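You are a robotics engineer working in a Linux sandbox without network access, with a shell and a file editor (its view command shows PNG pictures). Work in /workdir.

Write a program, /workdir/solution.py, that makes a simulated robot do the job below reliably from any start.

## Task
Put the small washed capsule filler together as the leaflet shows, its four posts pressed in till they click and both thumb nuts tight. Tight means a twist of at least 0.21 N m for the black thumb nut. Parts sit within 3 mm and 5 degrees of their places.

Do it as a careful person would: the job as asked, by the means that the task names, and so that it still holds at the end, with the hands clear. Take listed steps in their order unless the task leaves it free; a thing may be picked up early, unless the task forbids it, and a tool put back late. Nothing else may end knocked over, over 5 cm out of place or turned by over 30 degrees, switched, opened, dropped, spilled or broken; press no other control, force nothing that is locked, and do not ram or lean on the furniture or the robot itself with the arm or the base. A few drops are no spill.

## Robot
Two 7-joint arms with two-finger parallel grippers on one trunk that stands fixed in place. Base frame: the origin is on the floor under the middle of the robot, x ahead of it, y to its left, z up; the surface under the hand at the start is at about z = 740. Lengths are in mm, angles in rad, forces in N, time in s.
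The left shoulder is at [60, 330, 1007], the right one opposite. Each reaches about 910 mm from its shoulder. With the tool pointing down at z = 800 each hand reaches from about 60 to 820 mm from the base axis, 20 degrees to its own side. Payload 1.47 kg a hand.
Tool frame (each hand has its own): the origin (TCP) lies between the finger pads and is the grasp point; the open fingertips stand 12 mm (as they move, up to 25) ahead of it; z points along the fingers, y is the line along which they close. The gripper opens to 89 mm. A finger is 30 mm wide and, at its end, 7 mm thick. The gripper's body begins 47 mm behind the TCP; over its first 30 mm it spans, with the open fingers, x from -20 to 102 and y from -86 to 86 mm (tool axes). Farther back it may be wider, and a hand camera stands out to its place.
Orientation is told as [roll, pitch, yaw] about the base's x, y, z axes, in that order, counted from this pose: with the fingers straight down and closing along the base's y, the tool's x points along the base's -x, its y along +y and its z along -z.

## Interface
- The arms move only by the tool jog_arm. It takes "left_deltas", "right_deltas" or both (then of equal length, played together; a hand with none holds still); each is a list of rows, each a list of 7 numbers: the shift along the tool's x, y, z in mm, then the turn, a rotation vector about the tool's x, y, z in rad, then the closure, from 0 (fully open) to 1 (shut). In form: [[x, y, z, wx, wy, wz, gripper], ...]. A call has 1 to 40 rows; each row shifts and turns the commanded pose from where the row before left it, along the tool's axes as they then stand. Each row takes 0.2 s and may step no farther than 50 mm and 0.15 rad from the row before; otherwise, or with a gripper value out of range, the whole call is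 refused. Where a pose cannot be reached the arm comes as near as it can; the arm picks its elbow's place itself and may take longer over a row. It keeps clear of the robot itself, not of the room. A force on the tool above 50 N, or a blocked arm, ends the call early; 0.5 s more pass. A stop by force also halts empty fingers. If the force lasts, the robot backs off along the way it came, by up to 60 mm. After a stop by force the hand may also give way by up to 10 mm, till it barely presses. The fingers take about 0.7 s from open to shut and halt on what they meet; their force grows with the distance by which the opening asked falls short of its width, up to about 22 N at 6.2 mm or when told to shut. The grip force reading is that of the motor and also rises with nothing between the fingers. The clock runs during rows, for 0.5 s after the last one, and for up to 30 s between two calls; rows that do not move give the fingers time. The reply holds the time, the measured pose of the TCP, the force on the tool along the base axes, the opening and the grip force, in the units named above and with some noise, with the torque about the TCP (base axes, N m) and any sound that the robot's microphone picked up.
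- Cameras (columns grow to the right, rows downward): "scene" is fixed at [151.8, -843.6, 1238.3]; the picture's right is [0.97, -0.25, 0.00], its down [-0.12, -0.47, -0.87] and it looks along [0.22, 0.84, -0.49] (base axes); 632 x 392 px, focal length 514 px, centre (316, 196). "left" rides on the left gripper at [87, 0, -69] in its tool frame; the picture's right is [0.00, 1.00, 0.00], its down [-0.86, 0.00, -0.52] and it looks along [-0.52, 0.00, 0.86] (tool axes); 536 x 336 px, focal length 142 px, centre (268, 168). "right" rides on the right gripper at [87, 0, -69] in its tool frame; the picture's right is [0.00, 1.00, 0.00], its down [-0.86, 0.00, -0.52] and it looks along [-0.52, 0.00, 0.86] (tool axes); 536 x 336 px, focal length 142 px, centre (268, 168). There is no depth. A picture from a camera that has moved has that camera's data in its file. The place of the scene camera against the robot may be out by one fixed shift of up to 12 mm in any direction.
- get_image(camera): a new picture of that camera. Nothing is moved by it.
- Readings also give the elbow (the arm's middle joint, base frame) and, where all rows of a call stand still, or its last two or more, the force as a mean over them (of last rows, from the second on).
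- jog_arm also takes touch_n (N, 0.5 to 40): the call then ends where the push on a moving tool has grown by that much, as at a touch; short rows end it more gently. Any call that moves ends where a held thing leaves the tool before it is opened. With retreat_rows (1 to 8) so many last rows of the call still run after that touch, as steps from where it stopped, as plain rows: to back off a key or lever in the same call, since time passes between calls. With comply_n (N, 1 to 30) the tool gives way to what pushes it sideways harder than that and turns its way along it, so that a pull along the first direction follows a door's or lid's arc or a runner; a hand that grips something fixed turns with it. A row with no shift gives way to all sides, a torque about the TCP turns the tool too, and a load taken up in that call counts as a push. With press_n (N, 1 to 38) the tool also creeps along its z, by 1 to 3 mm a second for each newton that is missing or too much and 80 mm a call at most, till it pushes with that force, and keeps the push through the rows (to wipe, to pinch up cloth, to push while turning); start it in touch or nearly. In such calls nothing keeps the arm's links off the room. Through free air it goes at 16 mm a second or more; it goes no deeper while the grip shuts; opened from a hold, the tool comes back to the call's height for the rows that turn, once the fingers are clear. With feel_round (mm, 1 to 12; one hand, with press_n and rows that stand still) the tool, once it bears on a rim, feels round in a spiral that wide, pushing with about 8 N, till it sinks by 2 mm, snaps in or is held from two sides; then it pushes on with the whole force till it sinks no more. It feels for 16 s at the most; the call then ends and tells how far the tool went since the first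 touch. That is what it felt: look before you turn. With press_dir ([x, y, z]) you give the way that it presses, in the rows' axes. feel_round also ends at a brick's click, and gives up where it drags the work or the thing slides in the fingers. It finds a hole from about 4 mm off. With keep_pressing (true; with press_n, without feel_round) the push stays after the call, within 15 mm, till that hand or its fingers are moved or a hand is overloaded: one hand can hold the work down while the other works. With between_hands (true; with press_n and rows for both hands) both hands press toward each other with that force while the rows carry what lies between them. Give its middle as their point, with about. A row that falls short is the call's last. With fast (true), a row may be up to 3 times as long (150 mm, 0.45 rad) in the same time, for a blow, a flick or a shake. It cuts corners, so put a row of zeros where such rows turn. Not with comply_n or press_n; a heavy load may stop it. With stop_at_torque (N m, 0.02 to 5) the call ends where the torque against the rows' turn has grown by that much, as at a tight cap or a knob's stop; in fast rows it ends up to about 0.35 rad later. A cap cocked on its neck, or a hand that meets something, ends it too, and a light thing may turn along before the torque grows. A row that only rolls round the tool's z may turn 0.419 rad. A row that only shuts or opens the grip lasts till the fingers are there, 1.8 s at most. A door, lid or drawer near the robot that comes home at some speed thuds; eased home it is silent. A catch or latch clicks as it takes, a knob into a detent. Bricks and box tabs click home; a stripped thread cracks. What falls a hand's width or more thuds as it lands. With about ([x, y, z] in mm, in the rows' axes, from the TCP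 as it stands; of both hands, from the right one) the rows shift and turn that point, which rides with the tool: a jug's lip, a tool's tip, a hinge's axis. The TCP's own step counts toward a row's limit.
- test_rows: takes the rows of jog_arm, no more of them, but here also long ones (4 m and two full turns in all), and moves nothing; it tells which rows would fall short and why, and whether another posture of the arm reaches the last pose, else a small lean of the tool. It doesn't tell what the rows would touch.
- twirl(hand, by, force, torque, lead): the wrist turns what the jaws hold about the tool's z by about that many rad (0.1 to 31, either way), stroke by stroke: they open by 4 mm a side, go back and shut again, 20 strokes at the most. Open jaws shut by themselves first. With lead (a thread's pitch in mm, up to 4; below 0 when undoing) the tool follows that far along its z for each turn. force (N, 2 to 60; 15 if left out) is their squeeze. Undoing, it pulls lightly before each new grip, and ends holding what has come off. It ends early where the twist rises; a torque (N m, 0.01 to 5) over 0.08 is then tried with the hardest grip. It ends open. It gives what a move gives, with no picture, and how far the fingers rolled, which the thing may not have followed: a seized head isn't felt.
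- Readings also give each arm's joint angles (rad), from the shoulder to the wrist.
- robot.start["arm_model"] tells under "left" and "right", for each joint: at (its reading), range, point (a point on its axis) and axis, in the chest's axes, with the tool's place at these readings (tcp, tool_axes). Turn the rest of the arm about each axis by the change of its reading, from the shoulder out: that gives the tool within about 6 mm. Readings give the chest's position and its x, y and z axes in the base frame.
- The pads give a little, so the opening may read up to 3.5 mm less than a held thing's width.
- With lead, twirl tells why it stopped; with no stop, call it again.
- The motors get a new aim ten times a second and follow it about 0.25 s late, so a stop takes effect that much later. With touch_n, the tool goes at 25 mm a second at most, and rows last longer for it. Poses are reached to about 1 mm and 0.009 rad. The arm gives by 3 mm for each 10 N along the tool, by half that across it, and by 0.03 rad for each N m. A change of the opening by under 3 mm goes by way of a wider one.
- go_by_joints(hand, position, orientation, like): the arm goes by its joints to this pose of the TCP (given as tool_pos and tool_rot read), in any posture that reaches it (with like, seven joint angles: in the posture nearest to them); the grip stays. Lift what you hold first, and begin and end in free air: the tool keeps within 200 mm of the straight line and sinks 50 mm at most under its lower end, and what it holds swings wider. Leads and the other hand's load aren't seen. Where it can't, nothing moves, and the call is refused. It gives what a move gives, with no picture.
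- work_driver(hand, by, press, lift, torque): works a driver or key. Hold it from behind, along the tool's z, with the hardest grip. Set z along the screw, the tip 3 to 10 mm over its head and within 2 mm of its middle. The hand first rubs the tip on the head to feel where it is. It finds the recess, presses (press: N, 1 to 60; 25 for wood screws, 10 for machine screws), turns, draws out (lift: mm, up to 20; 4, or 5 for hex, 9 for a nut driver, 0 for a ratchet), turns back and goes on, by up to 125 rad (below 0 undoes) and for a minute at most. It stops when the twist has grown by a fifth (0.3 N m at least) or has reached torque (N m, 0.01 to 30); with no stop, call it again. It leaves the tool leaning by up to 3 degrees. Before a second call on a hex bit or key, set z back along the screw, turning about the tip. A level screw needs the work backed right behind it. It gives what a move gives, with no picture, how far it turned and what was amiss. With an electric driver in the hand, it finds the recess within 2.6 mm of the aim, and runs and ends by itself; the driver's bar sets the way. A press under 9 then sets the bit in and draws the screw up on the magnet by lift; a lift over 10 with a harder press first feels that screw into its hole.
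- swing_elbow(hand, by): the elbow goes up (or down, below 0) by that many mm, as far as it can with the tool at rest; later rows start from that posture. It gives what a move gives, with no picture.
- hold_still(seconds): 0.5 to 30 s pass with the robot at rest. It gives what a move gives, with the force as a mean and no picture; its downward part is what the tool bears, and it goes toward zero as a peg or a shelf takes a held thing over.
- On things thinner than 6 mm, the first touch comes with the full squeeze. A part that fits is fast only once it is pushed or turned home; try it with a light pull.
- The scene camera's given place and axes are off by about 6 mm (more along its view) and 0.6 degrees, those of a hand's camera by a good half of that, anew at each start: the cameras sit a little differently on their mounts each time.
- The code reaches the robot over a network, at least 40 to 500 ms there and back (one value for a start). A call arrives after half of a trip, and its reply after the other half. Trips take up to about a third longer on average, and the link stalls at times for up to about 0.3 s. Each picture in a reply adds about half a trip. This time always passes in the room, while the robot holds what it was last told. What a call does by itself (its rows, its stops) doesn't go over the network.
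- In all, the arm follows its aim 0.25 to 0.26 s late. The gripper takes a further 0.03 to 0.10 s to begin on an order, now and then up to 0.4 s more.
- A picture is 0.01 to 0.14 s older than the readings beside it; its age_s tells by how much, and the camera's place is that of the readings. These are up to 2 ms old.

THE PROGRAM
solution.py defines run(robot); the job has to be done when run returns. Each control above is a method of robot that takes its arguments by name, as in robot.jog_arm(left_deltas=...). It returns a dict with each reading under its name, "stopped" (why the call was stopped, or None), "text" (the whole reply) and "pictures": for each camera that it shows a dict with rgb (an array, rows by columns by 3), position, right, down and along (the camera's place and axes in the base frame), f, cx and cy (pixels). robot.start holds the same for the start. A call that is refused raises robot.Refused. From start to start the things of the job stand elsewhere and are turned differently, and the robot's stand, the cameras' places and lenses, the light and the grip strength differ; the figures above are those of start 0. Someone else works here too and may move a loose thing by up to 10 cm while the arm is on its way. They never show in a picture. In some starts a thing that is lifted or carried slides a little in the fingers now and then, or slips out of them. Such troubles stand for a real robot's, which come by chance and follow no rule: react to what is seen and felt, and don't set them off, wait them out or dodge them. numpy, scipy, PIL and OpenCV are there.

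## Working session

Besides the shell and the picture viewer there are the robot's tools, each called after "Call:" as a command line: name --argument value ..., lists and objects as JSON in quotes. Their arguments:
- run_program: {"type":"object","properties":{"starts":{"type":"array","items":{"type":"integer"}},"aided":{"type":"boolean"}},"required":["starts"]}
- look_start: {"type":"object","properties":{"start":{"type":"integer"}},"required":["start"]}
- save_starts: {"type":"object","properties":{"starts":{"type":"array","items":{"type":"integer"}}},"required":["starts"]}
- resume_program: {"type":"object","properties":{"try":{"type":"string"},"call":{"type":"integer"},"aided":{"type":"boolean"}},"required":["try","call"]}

Start 0 reads:
time: 0.0
left_tool_pos: [460.3, 48.5, 1001.4]
left_tool_rot: [0.0, 0.0, 0.0]
left_force: [0.0, 0.4, -0.5]
left_moment: [0.0, -0.01, 0.0]
left_grip_width: 88.9
left_gripper_force: 0.0
left_joint angles: [0.468, 0.045, 0.148, 1.888, -0.007, 1.208, -2.522]
left_elbow: [116.8, 293.5, 1298.0]
right_tool_pos: [368.2, -280.6, 1078.1]
right_tool_rot: [0.0, 0.0, 0.0]
right_force: [-0.3, 0.3, -0.1]
right_moment: [0.0, 0.0, 0.01]
right_grip_width: 88.8
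right_gripper_force: 0.0
right_joint angles: [1.248, -0.841, -0.688, 2.204, -0.494, 1.641, -2.433]
right_elbow: [29.1, -523.4, 1233.1]
chest position: [0.0, 0.1, 1006.9]
chest axes: [[1.0, 0.0004, 0.0], [-0.0004, 1.0, 0.0], [0.0, 0.0, 1.0]]
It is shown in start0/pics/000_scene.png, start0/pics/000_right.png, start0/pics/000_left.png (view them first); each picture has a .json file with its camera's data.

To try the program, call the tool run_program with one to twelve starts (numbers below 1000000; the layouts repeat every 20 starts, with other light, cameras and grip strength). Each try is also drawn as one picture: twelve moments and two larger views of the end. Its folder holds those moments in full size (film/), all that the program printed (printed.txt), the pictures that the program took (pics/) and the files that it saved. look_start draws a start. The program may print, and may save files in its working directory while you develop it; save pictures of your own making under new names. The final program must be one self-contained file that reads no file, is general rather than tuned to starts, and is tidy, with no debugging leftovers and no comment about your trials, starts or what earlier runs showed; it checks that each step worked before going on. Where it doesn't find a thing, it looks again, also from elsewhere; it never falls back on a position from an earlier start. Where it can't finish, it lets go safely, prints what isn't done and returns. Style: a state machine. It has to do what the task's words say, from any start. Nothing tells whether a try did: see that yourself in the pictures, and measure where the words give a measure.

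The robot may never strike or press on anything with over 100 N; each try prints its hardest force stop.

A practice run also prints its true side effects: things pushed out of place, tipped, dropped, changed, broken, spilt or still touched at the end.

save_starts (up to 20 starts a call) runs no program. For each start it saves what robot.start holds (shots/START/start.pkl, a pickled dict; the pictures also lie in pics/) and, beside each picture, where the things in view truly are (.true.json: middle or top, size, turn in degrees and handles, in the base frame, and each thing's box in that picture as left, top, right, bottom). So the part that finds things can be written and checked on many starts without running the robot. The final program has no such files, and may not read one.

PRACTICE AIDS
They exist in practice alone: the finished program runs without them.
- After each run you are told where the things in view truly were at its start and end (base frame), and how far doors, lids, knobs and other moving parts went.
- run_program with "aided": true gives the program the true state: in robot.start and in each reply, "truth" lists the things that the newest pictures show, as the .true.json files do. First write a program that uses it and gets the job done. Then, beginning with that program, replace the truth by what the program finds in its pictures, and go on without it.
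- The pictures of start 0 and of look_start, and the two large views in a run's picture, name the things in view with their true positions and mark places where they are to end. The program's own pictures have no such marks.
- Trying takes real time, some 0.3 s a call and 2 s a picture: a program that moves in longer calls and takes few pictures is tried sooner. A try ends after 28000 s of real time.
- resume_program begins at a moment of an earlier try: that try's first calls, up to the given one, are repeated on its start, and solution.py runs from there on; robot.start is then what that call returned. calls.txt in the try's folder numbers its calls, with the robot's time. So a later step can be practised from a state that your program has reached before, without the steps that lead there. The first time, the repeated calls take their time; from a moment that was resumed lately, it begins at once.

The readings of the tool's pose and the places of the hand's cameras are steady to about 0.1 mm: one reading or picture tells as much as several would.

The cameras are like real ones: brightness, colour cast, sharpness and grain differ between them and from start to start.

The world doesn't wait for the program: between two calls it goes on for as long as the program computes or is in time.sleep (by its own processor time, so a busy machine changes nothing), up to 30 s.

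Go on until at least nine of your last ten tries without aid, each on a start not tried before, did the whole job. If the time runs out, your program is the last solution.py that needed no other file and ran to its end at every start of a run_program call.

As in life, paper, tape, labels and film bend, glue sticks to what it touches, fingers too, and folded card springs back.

```bash
cd /workdir; ls -laR . | head -50; cat start0/pics/*.json; nproc; free -g; python -V; pip list 2>/dev/null
```

```text
.:
total 16
drwxr-xr-x  4 agent agent 4096 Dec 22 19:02 .
drwxr-xr-x 22 root  root  4096 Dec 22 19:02 ..
drwxr-xr-x  2 agent agent 4096 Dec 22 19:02 pics
drwxr-xr-x  3 agent agent 4096 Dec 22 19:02 start0

./pics:
total 8
drwxr-xr-x 2 agent agent 4096 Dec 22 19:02 .
drwxr-xr-x 4 agent agent 4096 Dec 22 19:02 ..

./start0:
total 12
drwxr-xr-x 3 agent agent 4096 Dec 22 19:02 .
drwxr-xr-x 4 agent agent 4096 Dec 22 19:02 ..
drwxr-xr-x 2 agent agent 4096 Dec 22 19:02 pics

./start0/pics:
total 908
drwxr-xr-x 2 agent agent   4096 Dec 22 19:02 .
drwxr-xr-x 3 agent agent   4096 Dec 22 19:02 ..
-rw-r--r-- 1 agent agent    191 Jan  1  1970 000_left.json
-rw-r--r-- 1 agent agent 273278 Jan  1  1970 000_left.png
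-rw-r--r-- 1 agent agent    191 Jan  1  1970 000_right.json
-rw-r--r-- 1 agent agent 267307 Jan  1  1970 000_right.png
-rw-r--r-- 1 agent agent    197 Jan  1  1970 000_scene.json
-rw-r--r-- 1 agent agent 363082 Jan  1  1970 000_scene.png
{"position": [372.9, 48.9, 1071.0], "right": [-0.001, 1.0, 0.0001], "down": [0.8562, 0.0008, 0.5166], "along": [0.5166, 0.0007, -0.8562], "f": 142.3, "cx": 268.0, "cy": 168.0, "age_s": 0.089}{"position": [280.6, -281.1, 1146.8], "right": [-0.0009, 1.0, 0.0], "down": [0.8563, 0.0007, 0.5164], "along": [0.5164, 0.0005, -0.8563], "f": 142.3, "cx": 268.0, "cy": 168.0, "age_s": 0.083}{"position": [151.8, -843.6, 1238.3], "right": [0.9671, -0.2543, 0.0], "down": [-0.1244, -0.4732, -0.8721], "along": [0.2218, 0.8435, -0.4893], "f": 513.9, "cx": 316.0, "cy": 196.0, "age_s": 0.087}2
               total        used        free      shared  buff/cache   available
Mem:               3           0           3           0           0           3
Swap:              0           0           0
Python 3.13.15
```

View /workdir/start0/pics/000_scene.png

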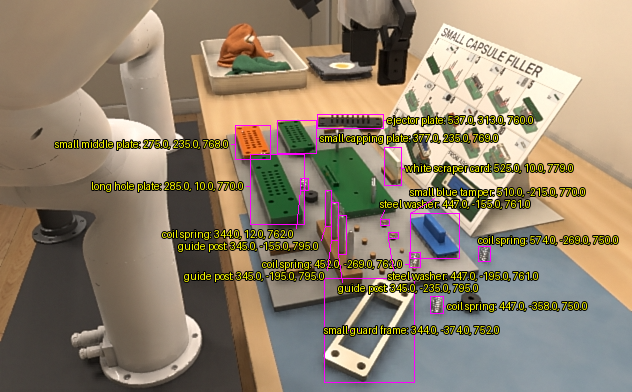

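View /workdir/start0/pics/000_right.png

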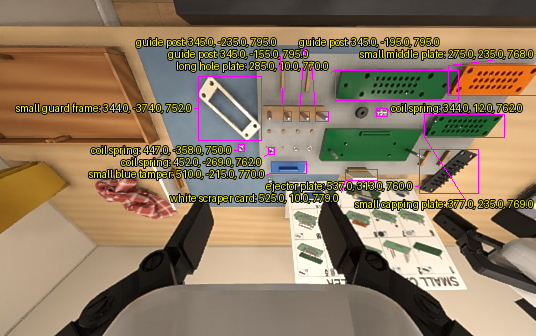

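View /workdir/start0/pics/000_left.png

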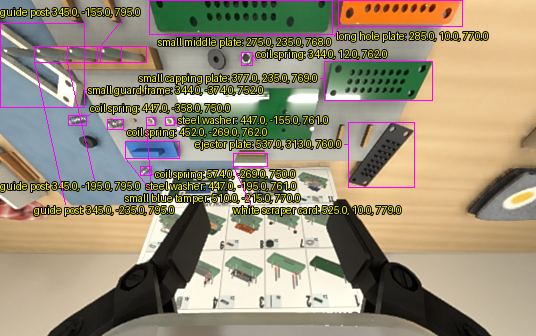

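Call:
save_starts --starts '[0,1,2,3,4,5,6,7,8,9,10,11,12,13,14,15,16,17,18,19]'

```text
shots/0: start.pkl, pics/000_scene.true.json, pics/000_right.true.json, pics/000_left.true.json
shots/1: start.pkl, pics/000_scene.true.json, pics/000_right.true.json, pics/000_left.true.json
shots/2: start.pkl, pics/000_scene.true.json, pics/000_right.true.json, pics/000_left.true.json
shots/3: start.pkl, pics/000_scene.true.json, pics/000_right.true.json, pics/000_left.true.json
shots/4: start.pkl, pics/000_scene.true.json, pics/000_right.true.json, pics/000_left.true.json
shots/5: start.pkl, pics/000_scene.true.json, pics/000_right.true.json, pics/000_left.true.json
shots/6: start.pkl, pics/000_scene.true.json, pics/000_right.true.json, pics/000_left.true.json
shots/7: start.pkl, pics/000_scene.true.json, pics/000_right.true.json, pics/000_left.true.json
shots/8: start.pkl, pics/000_scene.true.json, pics/000_right.true.json, pics/000_left.true.json
shots/9: start.pkl, pics/000_scene.true.json, pics/000_right.true.json, pics/000_left.true.json
shots/10: start.pkl, pics/000_scene.true.json, pics/000_right.true.json, pics/000_left.true.json
shots/11: start.pkl, pics/000_scene.true.json, pics/000_right.true.json, pics/000_left.true.json
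shots/12: start.pkl, pics/000_scene.true.json, pics/000_right.true.json, pics/000_left.true.json
shots/13: start.pkl, pics/000_scene.true.json, pics/000_right.true.json, pics/000_left.true.json
shots/14: start.pkl, pics/000_scene.true.json, pics/000_right.true.json, pics/000_left.true.json
shots/15: start.pkl, pics/000_scene.true.json, pics/000_right.true.json, pics/000_left.true.json
shots/16: start.pkl, pics/000_scene.true.json, pics/000_right.true.json, pics/000_left.true.json
shots/17: start.pkl, pics/000_scene.true.json, pics/000_right.true.json, pics/000_left.true.json
shots/18: start.pkl, pics/000_scene.true.json, pics/000_right.true.json, pics/000_left.true.json
shots/19: start.pkl, pics/000_scene.true.json, pics/000_right.true.json, pics/000_left.true.json
```

```bash
cd /workdir; ls shots/0 shots/0/pics; cat shots/0/pics/000_scene.true.json; echo; cat shots/0/pics/000_left.true.json | head -c 600; python -c "
import pickle
d=pickle.load(open('shots/0/start.pkl','rb'))
for k,v in d.items():
    if k!='pictures': print(k,':',v)
for k,v in d['pictures'].items(): print(k,{a:b for a,b in v.items() if a!='rgb'})
"
```

```text
shots/0:
pics
start.pkl

shots/0/pics:
000_left.json
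000_left.png
000_left.true.json
000_right.json
000_right.png
000_right.true.json
000_scene.json
000_scene.png
000_scene.true.json
{"time_s": 0.0, "things": [{"name": "coil spring", "centre": [447.0, -358.0, 750.0], "size": [15.0, 15.0, 20.0], "yaw": -159.0, "tilt": 0, "foot_top_z": [740.0, 760.0], "box": [430, 296, 443, 313]}, {"name": "coil spring", "centre": [452.0, -269.0, 762.0], "size": [15.0, 15.0, 20.0], "yaw": 39.0, "tilt": 0, "foot_top_z": [752.0, 772.0], "box": [409, 252, 420, 267]}, {"name": "coil spring", "centre": [574.0, -269.0, 750.0], "size": [15.0, 15.0, 20.0], "yaw": -166.0, "tilt": 0, "foot_top_z": [740.0, 760.0], "box": [478, 246, 490, 261]}, {"name": "coil spring", "centre": [344.0, 12.0, 762.0], "size": [15.0, 15.0, 20.0], "yaw": -73.0, "tilt": 0, "foot_top_z": [752.0, 772.0], "box": [300, 178, 308, 190]}, {"name": "ejector plate", "centre": [537.0, 313.0, 760.0], "size": [164.0, 58.0, 17.0], "yaw": -17.0, "tilt": 0, "foot_top_z": [752.0, 769.0], "box": [317, 114, 383, 128]}, {"name": "long hole plate", "centre": [285.0, 10.0, 770.0], "size": [252.0, 58.0, 12.0], "yaw": -90.0, "tilt": 0, "foot_top_z": [764.0, 776.0], "box": [250, 154, 304, 224]}, {"name": "small middle plate", "centre": [275.0, 235.0, 768.0], "size": [164.0, 58.0, 8.0], "yaw": -90.0, "tilt": 0, "foot_top_z": [764.0, 772.0], "box": [235, 125, 270, 159]}, {"name": "small capping plate", "centre": [377.0, 235.0, 769.0], "size": [164.0, 58.0, 10.0], "yaw": -90.0, "tilt": 0, "foot_top_z": [764.0, 774.0], "box": [277, 120, 316, 153]}, {"name": "small guard frame", "centre": [344.0, -374.0, 752.0], "size": [164.0, 58.0, 12.0], "yaw": -135.0, "tilt": 5, "foot_top_z": [740.0, 765.0], "box": [324, 278, 414, 382]}, {"name": "steel washer", "centre": [447.0, -155.0, 761.0], "size": [16.0, 16.0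, 2.0], "yaw": -90.0, "tilt": 0, "foot_top_z": [760.0, 761.0], "box": [380, 219, 389, 225]}, {"name": "steel washer", "centre": [447.0, -195.0, 761.0], "size": [16.0, 16.0, 2.0], "yaw": -90.0, "tilt": 0, "foot_top_z": [760.0, 761.0], "box": [388, 232, 398, 238]}, {"name": "small blue tamper", "centre": [510.0, -215.0, 770.0], "size": [108.0, 40.0, 36.0], "yaw": -90.0, "tilt": 0, "foot_top_z": [752.0, 788.0], "box": [410, 213, 459, 258]}, {"name": "white scraper card", "centre": [525.0, 10.0, 779.0], "size": [70.0, 8.0, 54.0], "yaw": -90.0, "tilt": 0, "foot_top_z": [752.0, 806.0], "box": [384, 147, 401, 185]}, {"name": "guide post", "centre": [345.0, -155.0, 795.0], "size": [10.0, 10.0, 87.0], "yaw": -90.0, "tilt": 0, "foot_top_z": [752.0, 839.0], "box": [325, 190, 331, 226]}, {"name": "guide post", "centre": [345.0, -195.0, 795.0], "size": [10.0, 10.0, 87.0], "yaw": -90.0, "tilt": 0, "foot_top_z": [752.0, 839.0], "box": [331, 202, 338, 240]}, {"name": "guide post", "centre": [345.0, -235.0, 795.0], "size": [10.0, 10.0, 87.0], "yaw": -90.0, "tilt": 0, "foot_top_z": [752.0, 839.0], "box": [338, 215, 346, 254]}]}
{"time_s": 0.0, "things": [{"name": "coil spring", "centre": [447.0, -358.0, 750.0], "size": [15.0, 15.0, 20.0], "yaw": -159.0, "tilt": 0, "foot_top_z": [740.0, 760.0], "box": [68, 115, 86, 125]}, {"name": "coil spring", "centre": [452.0, -269.0, 762.0], "size": [15.0, 15.0, 20.0], "yaw": 39.0, "tilt": 0, "foot_top_z": [752.0, 772.0], "box": [107, 119, 123, 129]}, {"name": "coil spring", "centre": [574.0, -269.0, 750.0], "size": [15.0, 15.0, 20.0], "yaw": -166.0, "tilt": 0, "foot_top_z": [740.0, 760.0], "box": [140, 166, 151, 175]}, {"name": "coil spring", "centre": [344.0, 12.0, 762.0], "sizestopped : None
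text : time: 0.0
left_tool_pos: [460.3, 48.5, 1001.4]
left_tool_rot: [0.0, 0.0, 0.0]
left_force: [0.0, 0.4, -0.5]
left_moment: [0.0, -0.01, 0.0]
left_grip_width: 88.9
left_gripper_force: 0.0
left_joint angles: [0.468, 0.045, 0.148, 1.888, -0.007, 1.208, -2.522]
left_elbow: [116.8, 293.5, 1298.0]
right_tool_pos: [368.2, -280.6, 1078.1]
right_tool_rot: [0.0, 0.0, 0.0]
right_force: [-0.3, 0.3, -0.1]
right_moment: [0.0, 0.0, 0.01]
right_grip_width: 88.8
right_gripper_force: 0.0
right_joint angles: [1.248, -0.841, -0.688, 2.204, -0.494, 1.641, -2.433]
right_elbow: [29.1, -523.4, 1233.1]
chest position: [0.0, 0.1, 1006.9]
chest axes: [[1.0, 0.0004, 0.0], [-0.0004, 1.0, 0.0], [0.0, 0.0, 1.0]]
time : 0.0
left_tool_pos : [460.3, 48.5, 1001.4]
left_tool_rot : [0.0, 0.0, 0.0]
left_force : [0.0, 0.4, -0.5]
left_moment : [0.0, -0.01, 0.0]
left_grip_width : 88.9
left_gripper_force : 0.0
left_joint angles : [0.468, 0.045, 0.148, 1.888, -0.007, 1.208, -2.522]
left_elbow : [116.8, 293.5, 1298.0]
right_tool_pos : [368.2, -280.6, 1078.1]
right_tool_rot : [0.0, 0.0, 0.0]
right_force : [-0.3, 0.3, -0.1]
right_moment : [0.0, 0.0, 0.01]
right_grip_width : 88.8
right_gripper_force : 0.0
right_joint angles : [1.248, -0.841, -0.688, 2.204, -0.494, 1.641, -2.433]
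right_elbow : [29.1, -523.4, 1233.1]
chest position : [0.0, 0.1, 1006.9]
chest axes : [[1.0, 0.0004, 0.0], [-0.0004, 1.0, 0.0], [0.0, 0.0, 1.0]]
arm_model : {'left': {'at': [0.46827, 0.04573, 0.148, 1.8888, -0.00716, 1.20759, -2.52252], 'range': [[-3.05433, 3.05433], [-2.02458, 2.05949], [-3.05433, 3.05433], [-0.05236, 3.15905], [-3.05433, 3.05433], [-1.65806, 3.10669], [-3.05433, 3.05433]], 'point': [[60.0, 330.0, 0.0], [60.0, 330.0, 0.0], [72.0, 323.9, 292.7], [114.8, 293.6, 290.3], [398.3, 92.5, 241.1], [398.3, 92.5, 241.1], [460.2, 48.4, 144.1]], 'axis': [[0.0, 0.0, -1.0], [0.4514, 0.8923, 0.0], [-0.0408, 0.0207, -0.999], [0.5778, 0.8161, -0.0067], [-0.7615, 0.5421, 0.3553], [0.5799, 0.8147, 0.0], [0.0, 0.0, 1.0]], 'slides': [False, False, False, False, False, False, False], 'tcp': [460.2, 48.4, -5.7], 'tool_axes': [[-1.0, -0.0004, 0.0], [-0.0004, 1.0, 0.0], [0.0, 0.0, -1.0]]}, 'right': {'at': [1.24739, -0.84038, -0.68679, 2.20435, -0.49323, 1.64026, -2.43229], 'range': [[-3.05433, 3.05433], [-2.02458, 2.05949], [-3.05433, 3.05433], [-0.05236, 3.15905], [-3.05433, 3.05433], [-1.65806, 3.10669], [-3.05433, 3.05433]], 'point': [[60.0, -330.0, 0.0], [60.0, -330.0, 0.0], [-9.4, -537.0, 195.5], [30.8, -521.9, 225.7], [310.3, -330.2, 317.6], [310.3, -330.2, 317.6], [368.0, -280.7, 220.6]], 'axis': [[0.0, 0.0, 1.0], [-0.9482, 0.3177, 0.0], [-0.2367, -0.7063, 0.6671], [-0.5988, 0.6468, 0.4724], [0.7568, 0.6499, 0.0693], [-0.6515, 0.7586, 0.0], [0.0, 0.0, -1.0]], 'slides': [False, False, False, False, False, False, False], 'tcp': [368.0, -280.7, 70.8], 'tool_axes': [[-1.0, -0.0003, 0.0], [-0.0003, 1.0, 0.0], [0.0, 0.0, -1.0]]}}
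scene {'position': array([ 151.8, -843.6, 1238.3]), 'right': array([ 0.9671, -0.2543,  0.    ]), 'down': array([-0.1244, -0.4732, -0.8721]), 'along': array([ 0.2218,  0.8435, -0.4893]), 'f': 513.9, 'cx': 316.0, 'cy': 196.0, 'age_s': 0.087}
right {'position': array([ 280.6, -281.1, 1146.8]), 'right': array([-9.e-04,  1.e+00,  0.e+00]), 'down': array([8.563e-01, 7.000e-04, 5.164e-01]), 'along': array([ 5.164e-01,  5.000e-04, -8.563e-01]), 'f': 142.3, 'cx': 268.0, 'cy': 168.0, 'age_s': 0.083}
left {'position': array([ 372.9,   48.9, 1071. ]), 'right': array([-1.e-03,  1.e+00,  1.e-04]), 'down': array([8.562e-01, 8.000e-04, 5.166e-01]), 'along': array([ 5.166e-01,  7.000e-04, -8.562e-01]), 'f': 142.3, 'cx': 268.0, 'cy': 168.0, 'age_s': 0.089}
```

```bash
cd /workdir; mkdir -p v; python -c "
from PIL import Image
for c in ['scene','left','right']:
    im=Image.open(f'shots/0/pics/000_{c}.png'); im.resize((im.width*3,im.height*3),Image.LANCZOS).save(f'v/s0_{c}.png')
"
```

```text
(no output)
```

View /workdir/v/s0_scene.png

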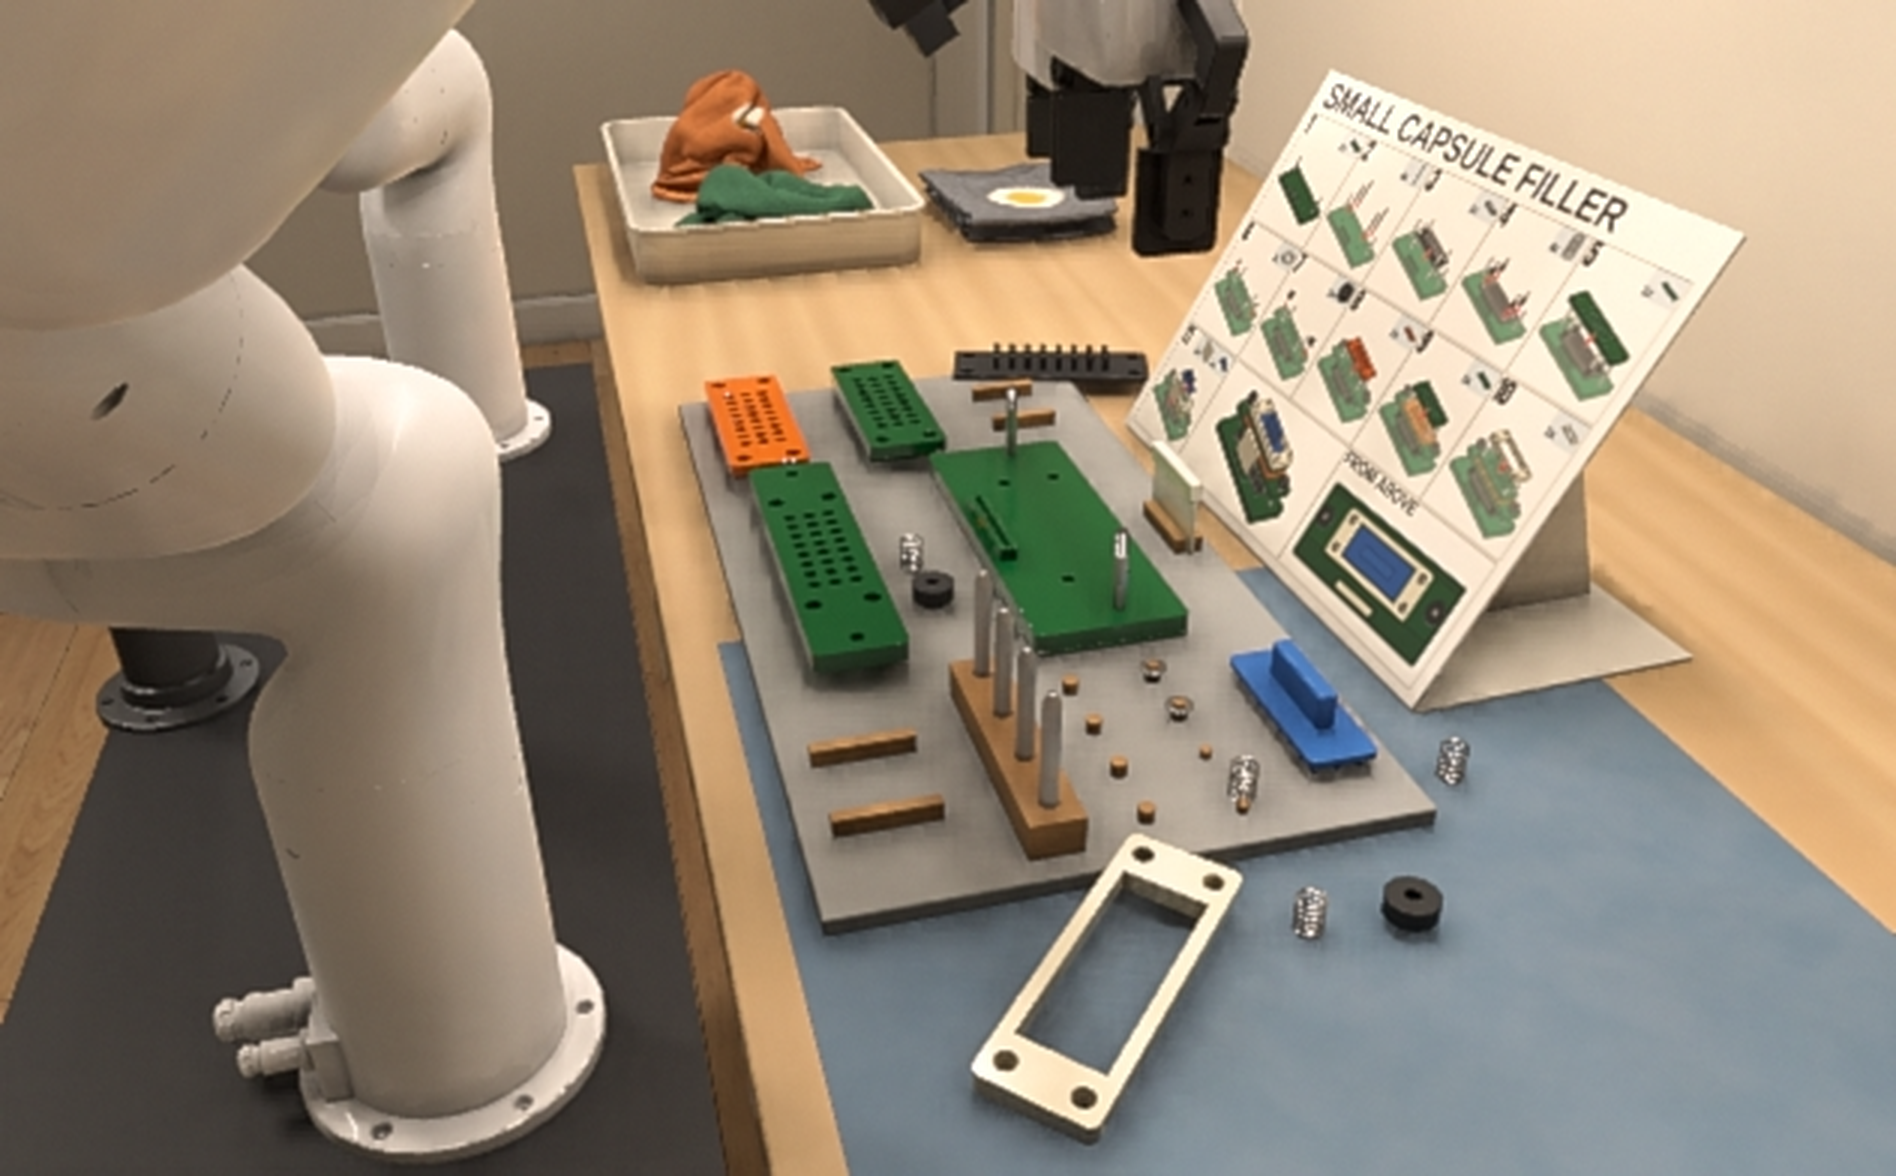

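View /workdir/v/s0_left.png

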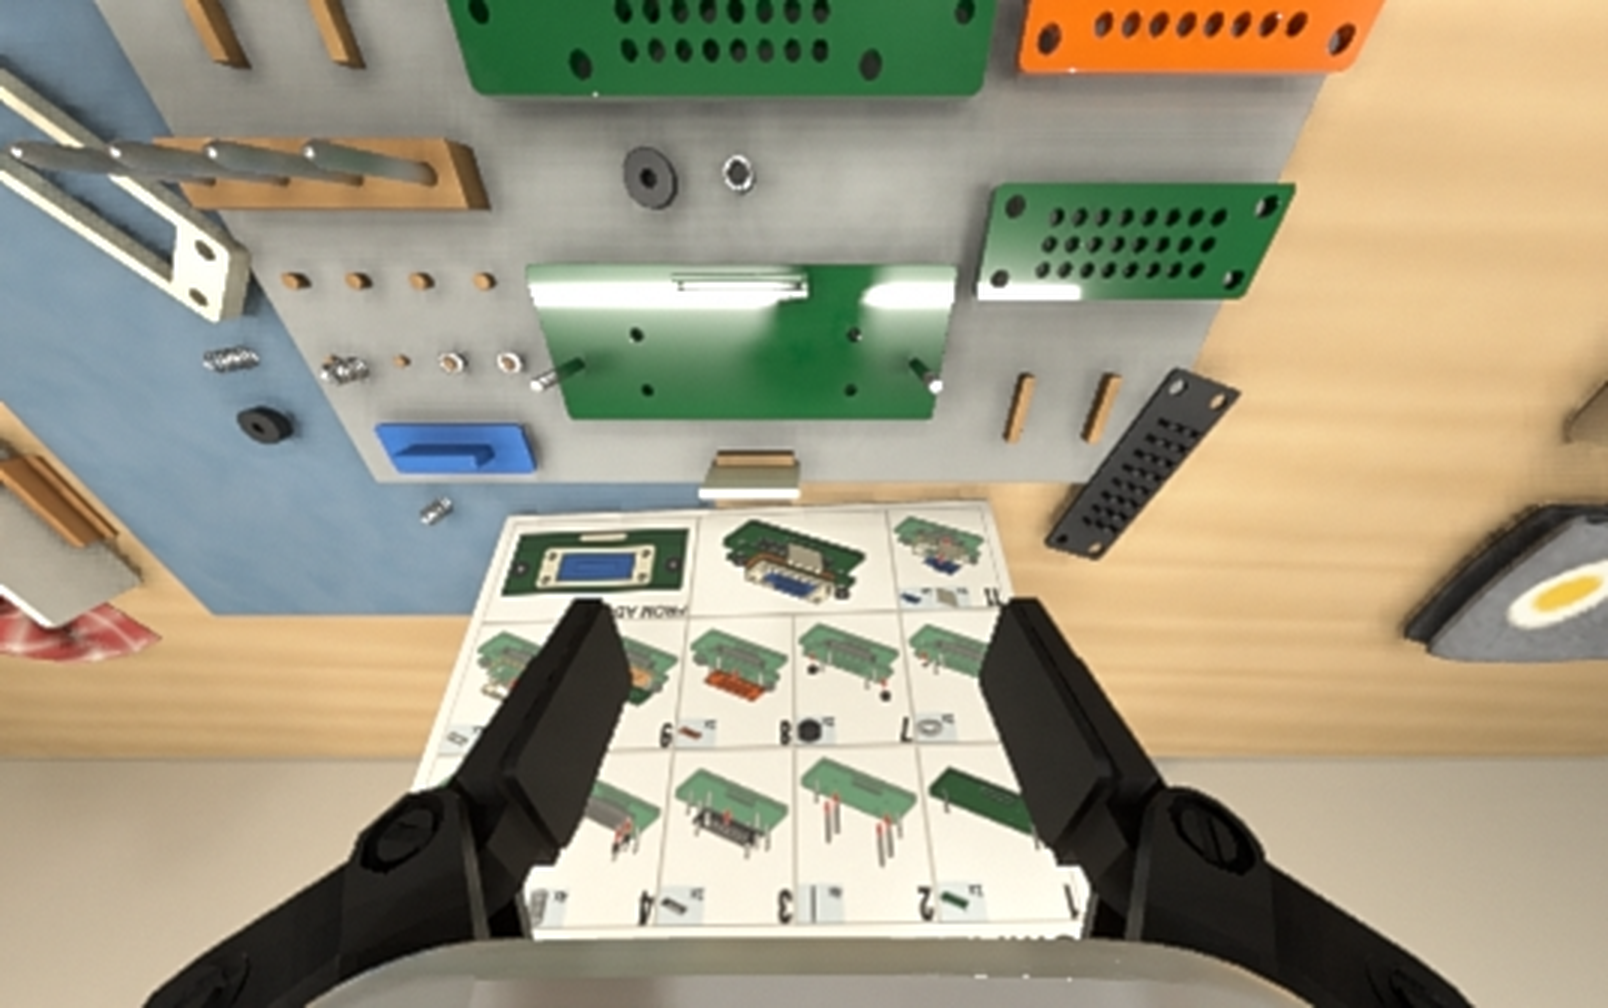

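```bash
cd /workdir; python -c "
from PIL import Image
for g in range(3):
    W=Image.new('RGB',(632*3,392*3))
    for i in range(9):
        s=g*9+i
        if s>=20: break
        W.paste(Image.open(f'shots/{s}/pics/000_scene.png'),((i%3)*632,(i//3)*392))
    W.save(f'v/grid{g}.png')
"
python - <<'E'
import json
for s in range(20):
    d={}
    for c in ['scene','left','right']:
        for t in json.load(open(f'/workdir/shots/{s}/pics/000_{c}.true.json'))['things']:
            d[(t['name'],tuple(t['centre']))]=t
    print('---',s)
    if s<5:
      for k in sorted(d): t=d[k]; print('  ',t['name'],t['centre'],t['size'],t['yaw'],t['tilt'],t['foot_top_z'],{a:b for a,b in t.items() if a not in('name','centre','size','yaw','tilt','foot_top_z','box')})
    else: print(sorted(set(k[0] for k in d)), len(d))
E
```

```text
--- 0
   coil spring [344.0, 12.0, 762.0] [15.0, 15.0, 20.0] -73.0 0 [752.0, 772.0] {}
   coil spring [447.0, -358.0, 750.0] [15.0, 15.0, 20.0] -159.0 0 [740.0, 760.0] {}
   coil spring [452.0, -269.0, 762.0] [15.0, 15.0, 20.0] 39.0 0 [752.0, 772.0] {}
   coil spring [574.0, -269.0, 750.0] [15.0, 15.0, 20.0] -166.0 0 [740.0, 760.0] {}
   ejector plate [537.0, 313.0, 760.0] [164.0, 58.0, 17.0] -17.0 0 [752.0, 769.0] {}
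   guide post [345.0, -235.0, 795.0] [10.0, 10.0, 87.0] -90.0 0 [752.0, 839.0] {}
   guide post [345.0, -195.0, 795.0] [10.0, 10.0, 87.0] -90.0 0 [752.0, 839.0] {}
   guide post [345.0, -155.0, 795.0] [10.0, 10.0, 87.0] -90.0 0 [752.0, 839.0] {}
   long hole plate [285.0, 10.0, 770.0] [252.0, 58.0, 12.0] -90.0 0 [764.0, 776.0] {}
   small blue tamper [510.0, -215.0, 770.0] [108.0, 40.0, 36.0] -90.0 0 [752.0, 788.0] {}
   small capping plate [377.0, 235.0, 769.0] [164.0, 58.0, 10.0] -90.0 0 [764.0, 774.0] {}
   small guard frame [344.0, -374.0, 752.0] [164.0, 58.0, 12.0] -135.0 5 [740.0, 765.0] {}
   small middle plate [275.0, 235.0, 768.0] [164.0, 58.0, 8.0] -90.0 0 [764.0, 772.0] {}
   steel washer [447.0, -195.0, 761.0] [16.0, 16.0, 2.0] -90.0 0 [760.0, 761.0] {}
   steel washer [447.0, -155.0, 761.0] [16.0, 16.0, 2.0] -90.0 0 [760.0, 761.0] {}
   white scraper card [525.0, 10.0, 779.0] [70.0, 8.0, 54.0] -90.0 0 [752.0, 806.0] {}
--- 1
   coil spring [199.0, -177.0, 750.0] [15.0, 15.0, 20.0] -77.0 0 [740.0, 760.0] {}
   coil spring [383.0, -323.0, 750.0] [15.0, 15.0, 20.0] -165.0 0 [740.0, 760.0] {}
   coil spring [505.0, -266.0, 750.0] [15.0, 15.0, 20.0] -138.0 0 [740.0, 760.0] {}
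   coil spring [600.0, -201.0, 750.0] [15.0, 15.0, 20.0] 17.0 0 [740.0, 760.0] {}
   ejector plate [480.0, 285.0, 772.0] [164.0, 58.0, 17.0] -90.0 0 [764.0, 781.0] {}
   guide post [345.0, -185.0, 795.0] [10.0, 10.0, 87.0] -90.0 0 [752.0, 839.0] {}
   guide post [345.0, -145.0, 795.0] [10.0, 10.0, 87.0] -90.0 0 [752.0, 839.0] {}
   guide post [345.0, -105.0, 795.0] [10.0, 10.0, 87.0] -90.0 0 [752.0, 839.0] {}
   long hole plate [285.0, 60.0, 770.0] [252.0, 58.0, 12.0] -90.0 0 [764.0, 776.0] {}
   small blue tamper [510.0, -165.0, 770.0] [108.0, 40.0, 36.0] -90.0 0 [752.0, 788.0] {}
   small capping plate [377.0, 285.0, 769.0] [164.0, 58.0, 10.0] -90.0 0 [764.0, 774.0] {}
   small guard frame [270.0, -165.0, 770.0] [164.0, 58.0, 12.0] -90.0 0 [764.0, 776.0] {}
   small middle plate [275.0, 285.0, 768.0] [164.0, 58.0, 8.0] -90.0 0 [764.0, 772.0] {}
   steel washer [447.0, -145.0, 761.0] [16.0, 16.0, 2.0] -90.0 0 [760.0, 761.0] {}
   steel washer [447.0, -105.0, 761.0] [16.0, 16.0, 2.0] -90.0 0 [760.0, 761.0] {}
   white scraper card [525.0, 60.0, 779.0] [70.0, 8.0, 54.0] -90.0 0 [752.0, 806.0] {}
--- 2
   coil spring [351.0, 29.0, 762.0] [15.0, 15.0, 20.0] -5.0 0 [752.0, 772.0] {}
   coil spring [396.0, -243.0, 762.0] [15.0, 15.0, 20.0] 149.0 0 [752.0, 772.0] {}
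   coil spring [397.0, -145.0, 762.0] [15.0, 15.0, 20.0] 139.0 0 [752.0, 772.0] {}
   coil spring [443.0, -274.0, 750.0] [15.0, 15.0, 20.0] 144.0 0 [740.0, 760.0] {}
   ejector plate [534.0, 357.0, 760.0] [164.0, 58.0, 17.0] -32.0 0 [752.0, 769.0] {}
   guide post [345.0, -185.0, 795.0] [10.0, 10.0, 87.0] -90.0 0 [752.0, 839.0] {}
   guide post [345.0, -145.0, 795.0] [10.0, 10.0, 87.0] -90.0 0 [752.0, 839.0] {}
   guide post [345.0, -105.0, 795.0] [10.0, 10.0, 87.0] -90.0 0 [752.0, 839.0] {}
   long hole plate [285.0, 60.0, 770.0] [252.0, 58.0, 12.0] -90.0 0 [764.0, 776.0] {}
   small blue tamper [540.0, -77.0, 770.0] [108.0, 40.0, 36.0] 81.0 0 [752.0, 788.0] {}
   small capping plate [377.0, 285.0, 769.0] [164.0, 58.0, 10.0] -90.0 0 [764.0, 774.0] {}
   small guard frame [270.0, -165.0, 770.0] [164.0, 58.0, 12.0] -90.0 0 [764.0, 776.0] {}
   small middle plate [275.0, 285.0, 768.0] [164.0, 58.0, 8.0] -90.0 0 [764.0, 772.0] {}
   steel washer [447.0, -145.0, 761.0] [16.0, 16.0, 2.0] -90.0 0 [760.0, 761.0] {}
   steel washer [447.0, -105.0, 761.0] [16.0, 16.0, 2.0] -90.0 0 [760.0, 761.0] {}
   white scraper card [525.0, 60.0, 779.0] [70.0, 8.0, 54.0] -90.0 0 [752.0, 806.0] {}
--- 3
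   coil spring [295.0, -34.0, 750.0] [15.0, 15.0, 20.0] -1.0 0 [740.0, 760.0] {}
   coil spring [456.0, -338.0, 750.0] [15.0, 15.0, 20.0] -166.0 0 [740.0, 760.0] {}
   coil spring [559.0, -339.0, 750.0] [15.0, 15.0, 20.0] 25.0 0 [740.0, 760.0] {}
   coil spring [641.0, -109.0, 762.0] [15.0, 15.0, 20.0] -37.0 0 [752.0, 772.0] {}
   ejector plate [580.0, 235.0, 772.0] [164.0, 58.0, 17.0] -90.0 0 [764.0, 781.0] {}
   guide post [445.0, -275.0, 795.0] [10.0, 10.0, 87.0] -90.0 0 [752.0, 839.0] {}
   guide post [445.0, -235.0, 795.0] [10.0, 10.0, 87.0] -90.0 0 [752.0, 839.0] {}
   guide post [445.0, -195.0, 795.0] [10.0, 10.0, 87.0] -90.0 0 [752.0, 839.0] {}
   guide post [445.0, -155.0, 795.0] [10.0, 10.0, 87.0] -90.0 0 [752.0, 839.0] {}
   long hole plate [385.0, 10.0, 770.0] [252.0, 58.0, 12.0] -90.0 0 [764.0, 776.0] {}
   small blue tamper [610.0, -215.0, 770.0] [108.0, 40.0, 36.0] -90.0 0 [752.0, 788.0] {}
   small capping plate [477.0, 235.0, 769.0] [164.0, 58.0, 10.0] -90.0 0 [764.0, 774.0] {}
   small guard frame [370.0, -215.0, 770.0] [164.0, 58.0, 12.0] -90.0 0 [764.0, 776.0] {}
   small middle plate [375.0, 235.0, 768.0] [164.0, 58.0, 8.0] -90.0 0 [764.0, 772.0] {}
   steel washer [547.0, -195.0, 761.0] [16.0, 16.0, 2.0] -90.0 0 [760.0, 761.0] {}
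   white scraper card [625.0, 10.0, 779.0] [70.0, 8.0, 54.0] -90.0 0 [752.0, 806.0] {}
--- 4
   black thumb nut [299.0, -131.0, 748.0] [28.0, 28.0, 16.0] 2.0 0 [740.0, 756.0] {}
   coil spring [312.0, 201.0, 747.0] [15.0, 15.0, 20.0] 93.0 90 [738.0, 757.0] {}
   coil spring [435.0, -20.0, 762.0] [15.0, 15.0, 20.0] -88.0 0 [752.0, 772.0] {}
   coil spring [446.0, 144.0, 762.0] [15.0, 15.0, 20.0] 118.0 0 [752.0, 772.0] {}
   coil spring [508.0, -47.0, 762.0] [15.0, 15.0, 20.0] 48.0 0 [752.0, 772.0] {}
   ejector plate [580.0, 335.0, 772.0] [164.0, 58.0, 17.0] -90.0 0 [764.0, 781.0] {}
   guide post [445.0, -175.0, 795.0] [10.0, 10.0, 87.0] -90.0 0 [752.0, 839.0] {}
   guide post [445.0, -135.0, 795.0] [10.0, 10.0, 87.0] -90.0 0 [752.0, 839.0] {}
   guide post [445.0, -95.0, 795.0] [10.0, 10.0, 87.0] -90.0 0 [752.0, 839.0] {}
   guide post [445.0, -55.0, 795.0] [10.0, 10.0, 87.0] -90.0 0 [752.0, 839.0] {}
   long hole plate [385.0, 110.0, 770.0] [252.0, 58.0, 12.0] -90.0 0 [764.0, 776.0] {}
   small blue tamper [610.0, -115.0, 770.0] [108.0, 40.0, 36.0] -90.0 0 [752.0, 788.0] {}
   small capping plate [477.0, 335.0, 769.0] [164.0, 58.0, 10.0] -90.0 0 [764.0, 774.0] {}
   small guard frame [370.0, -115.0, 770.0] [164.0, 58.0, 12.0] -90.0 0 [764.0, 776.0] {}
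   small middle plate [375.0, 335.0, 768.0] [164.0, 58.0, 8.0] -90.0 0 [764.0, 772.0] {}
   white scraper card [625.0, 110.0, 779.0] [70.0, 8.0, 54.0] -90.0 0 [752.0, 806.0] {}
--- 5
['coil spring', 'ejector plate', 'guide post', 'long hole plate', 'small blue tamper', 'small capping plate', 'small guard frame', 'small middle plate', 'steel washer', 'white scraper card'] 16
--- 6
['coil spring', 'ejector plate', 'guide post', 'long hole plate', 'small blue tamper', 'small capping plate', 'small guard frame', 'small middle plate', 'steel washer', 'white scraper card'] 16
--- 7
['coil spring', 'ejector plate', 'guide post', 'long hole plate', 'small blue tamper', 'small capping plate', 'small guard frame', 'small middle plate', 'steel washer', 'white scraper card'] 16
--- 8
['coil spring', 'ejector plate', 'guide post', 'long hole plate', 'small blue tamper', 'small capping plate', 'small guard frame', 'small middle plate', 'steel washer', 'white scraper card'] 16
--- 9
['coil spring', 'ejector plate', 'guide post', 'long hole plate', 'small blue tamper', 'small capping plate', 'small guard frame', 'small middle plate', 'steel washer', 'white scraper card'] 16
--- 10
['coil spring', 'ejector plate', 'guide post', 'long hole plate', 'small blue tamper', 'small capping plate', 'small guard frame', 'small middle plate', 'steel washer', 'white scraper card'] 16
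--- 11
['coil spring', 'ejector plate', 'guide post', 'long hole plate', 'small blue tamper', 'small capping plate', 'small guard frame', 'small middle plate', 'steel washer', 'white scraper card'] 16
--- 12
['coil spring', 'ejector plate', 'guide post', 'long hole plate', 'small blue tamper', 'small capping plate', 'small guard frame', 'small middle plate', 'steel washer', 'white scraper card'] 16
--- 13
['coil spring', 'ejector plate', 'guide post', 'long hole plate', 'small blue tamper', 'small capping plate', 'small guard frame', 'small middle plate', 'steel washer', 'white scraper card'] 16
--- 14
['coil spring', 'ejector plate', 'guide post', 'long hole plate', 'small blue tamper', 'small capping plate', 'small guard frame', 'small middle plate', 'steel washer', 'white scraper card'] 16
--- 15
['coil spring', 'ejector plate', 'guide post', 'long hole plate', 'small blue tamper', 'small capping plate', 'small guard frame', 'small middle plate', 'steel washer', 'white scraper card'] 16
--- 16
['coil spring', 'ejector plate', 'guide post', 'long hole plate', 'small blue tamper', 'small capping plate', 'small guard frame', 'small middle plate', 'steel washer', 'white scraper card'] 16
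--- 17
['coil spring', 'ejector plate', 'guide post', 'long hole plate', 'small blue tamper', 'small capping plate', 'small guard frame', 'small middle plate', 'steel washer', 'white scraper card'] 16
--- 18
['coil spring', 'ejector plate', 'guide post', 'long hole plate', 'small blue tamper', 'small capping plate', 'small guard frame', 'small middle plate', 'steel washer', 'white scraper card'] 16
--- 19
['black thumb nut', 'coil spring', 'ejector plate', 'guide post', 'long hole plate', 'small blue tamper', 'small capping plate', 'small guard frame', 'small middle plate', 'white scraper card'] 16
```

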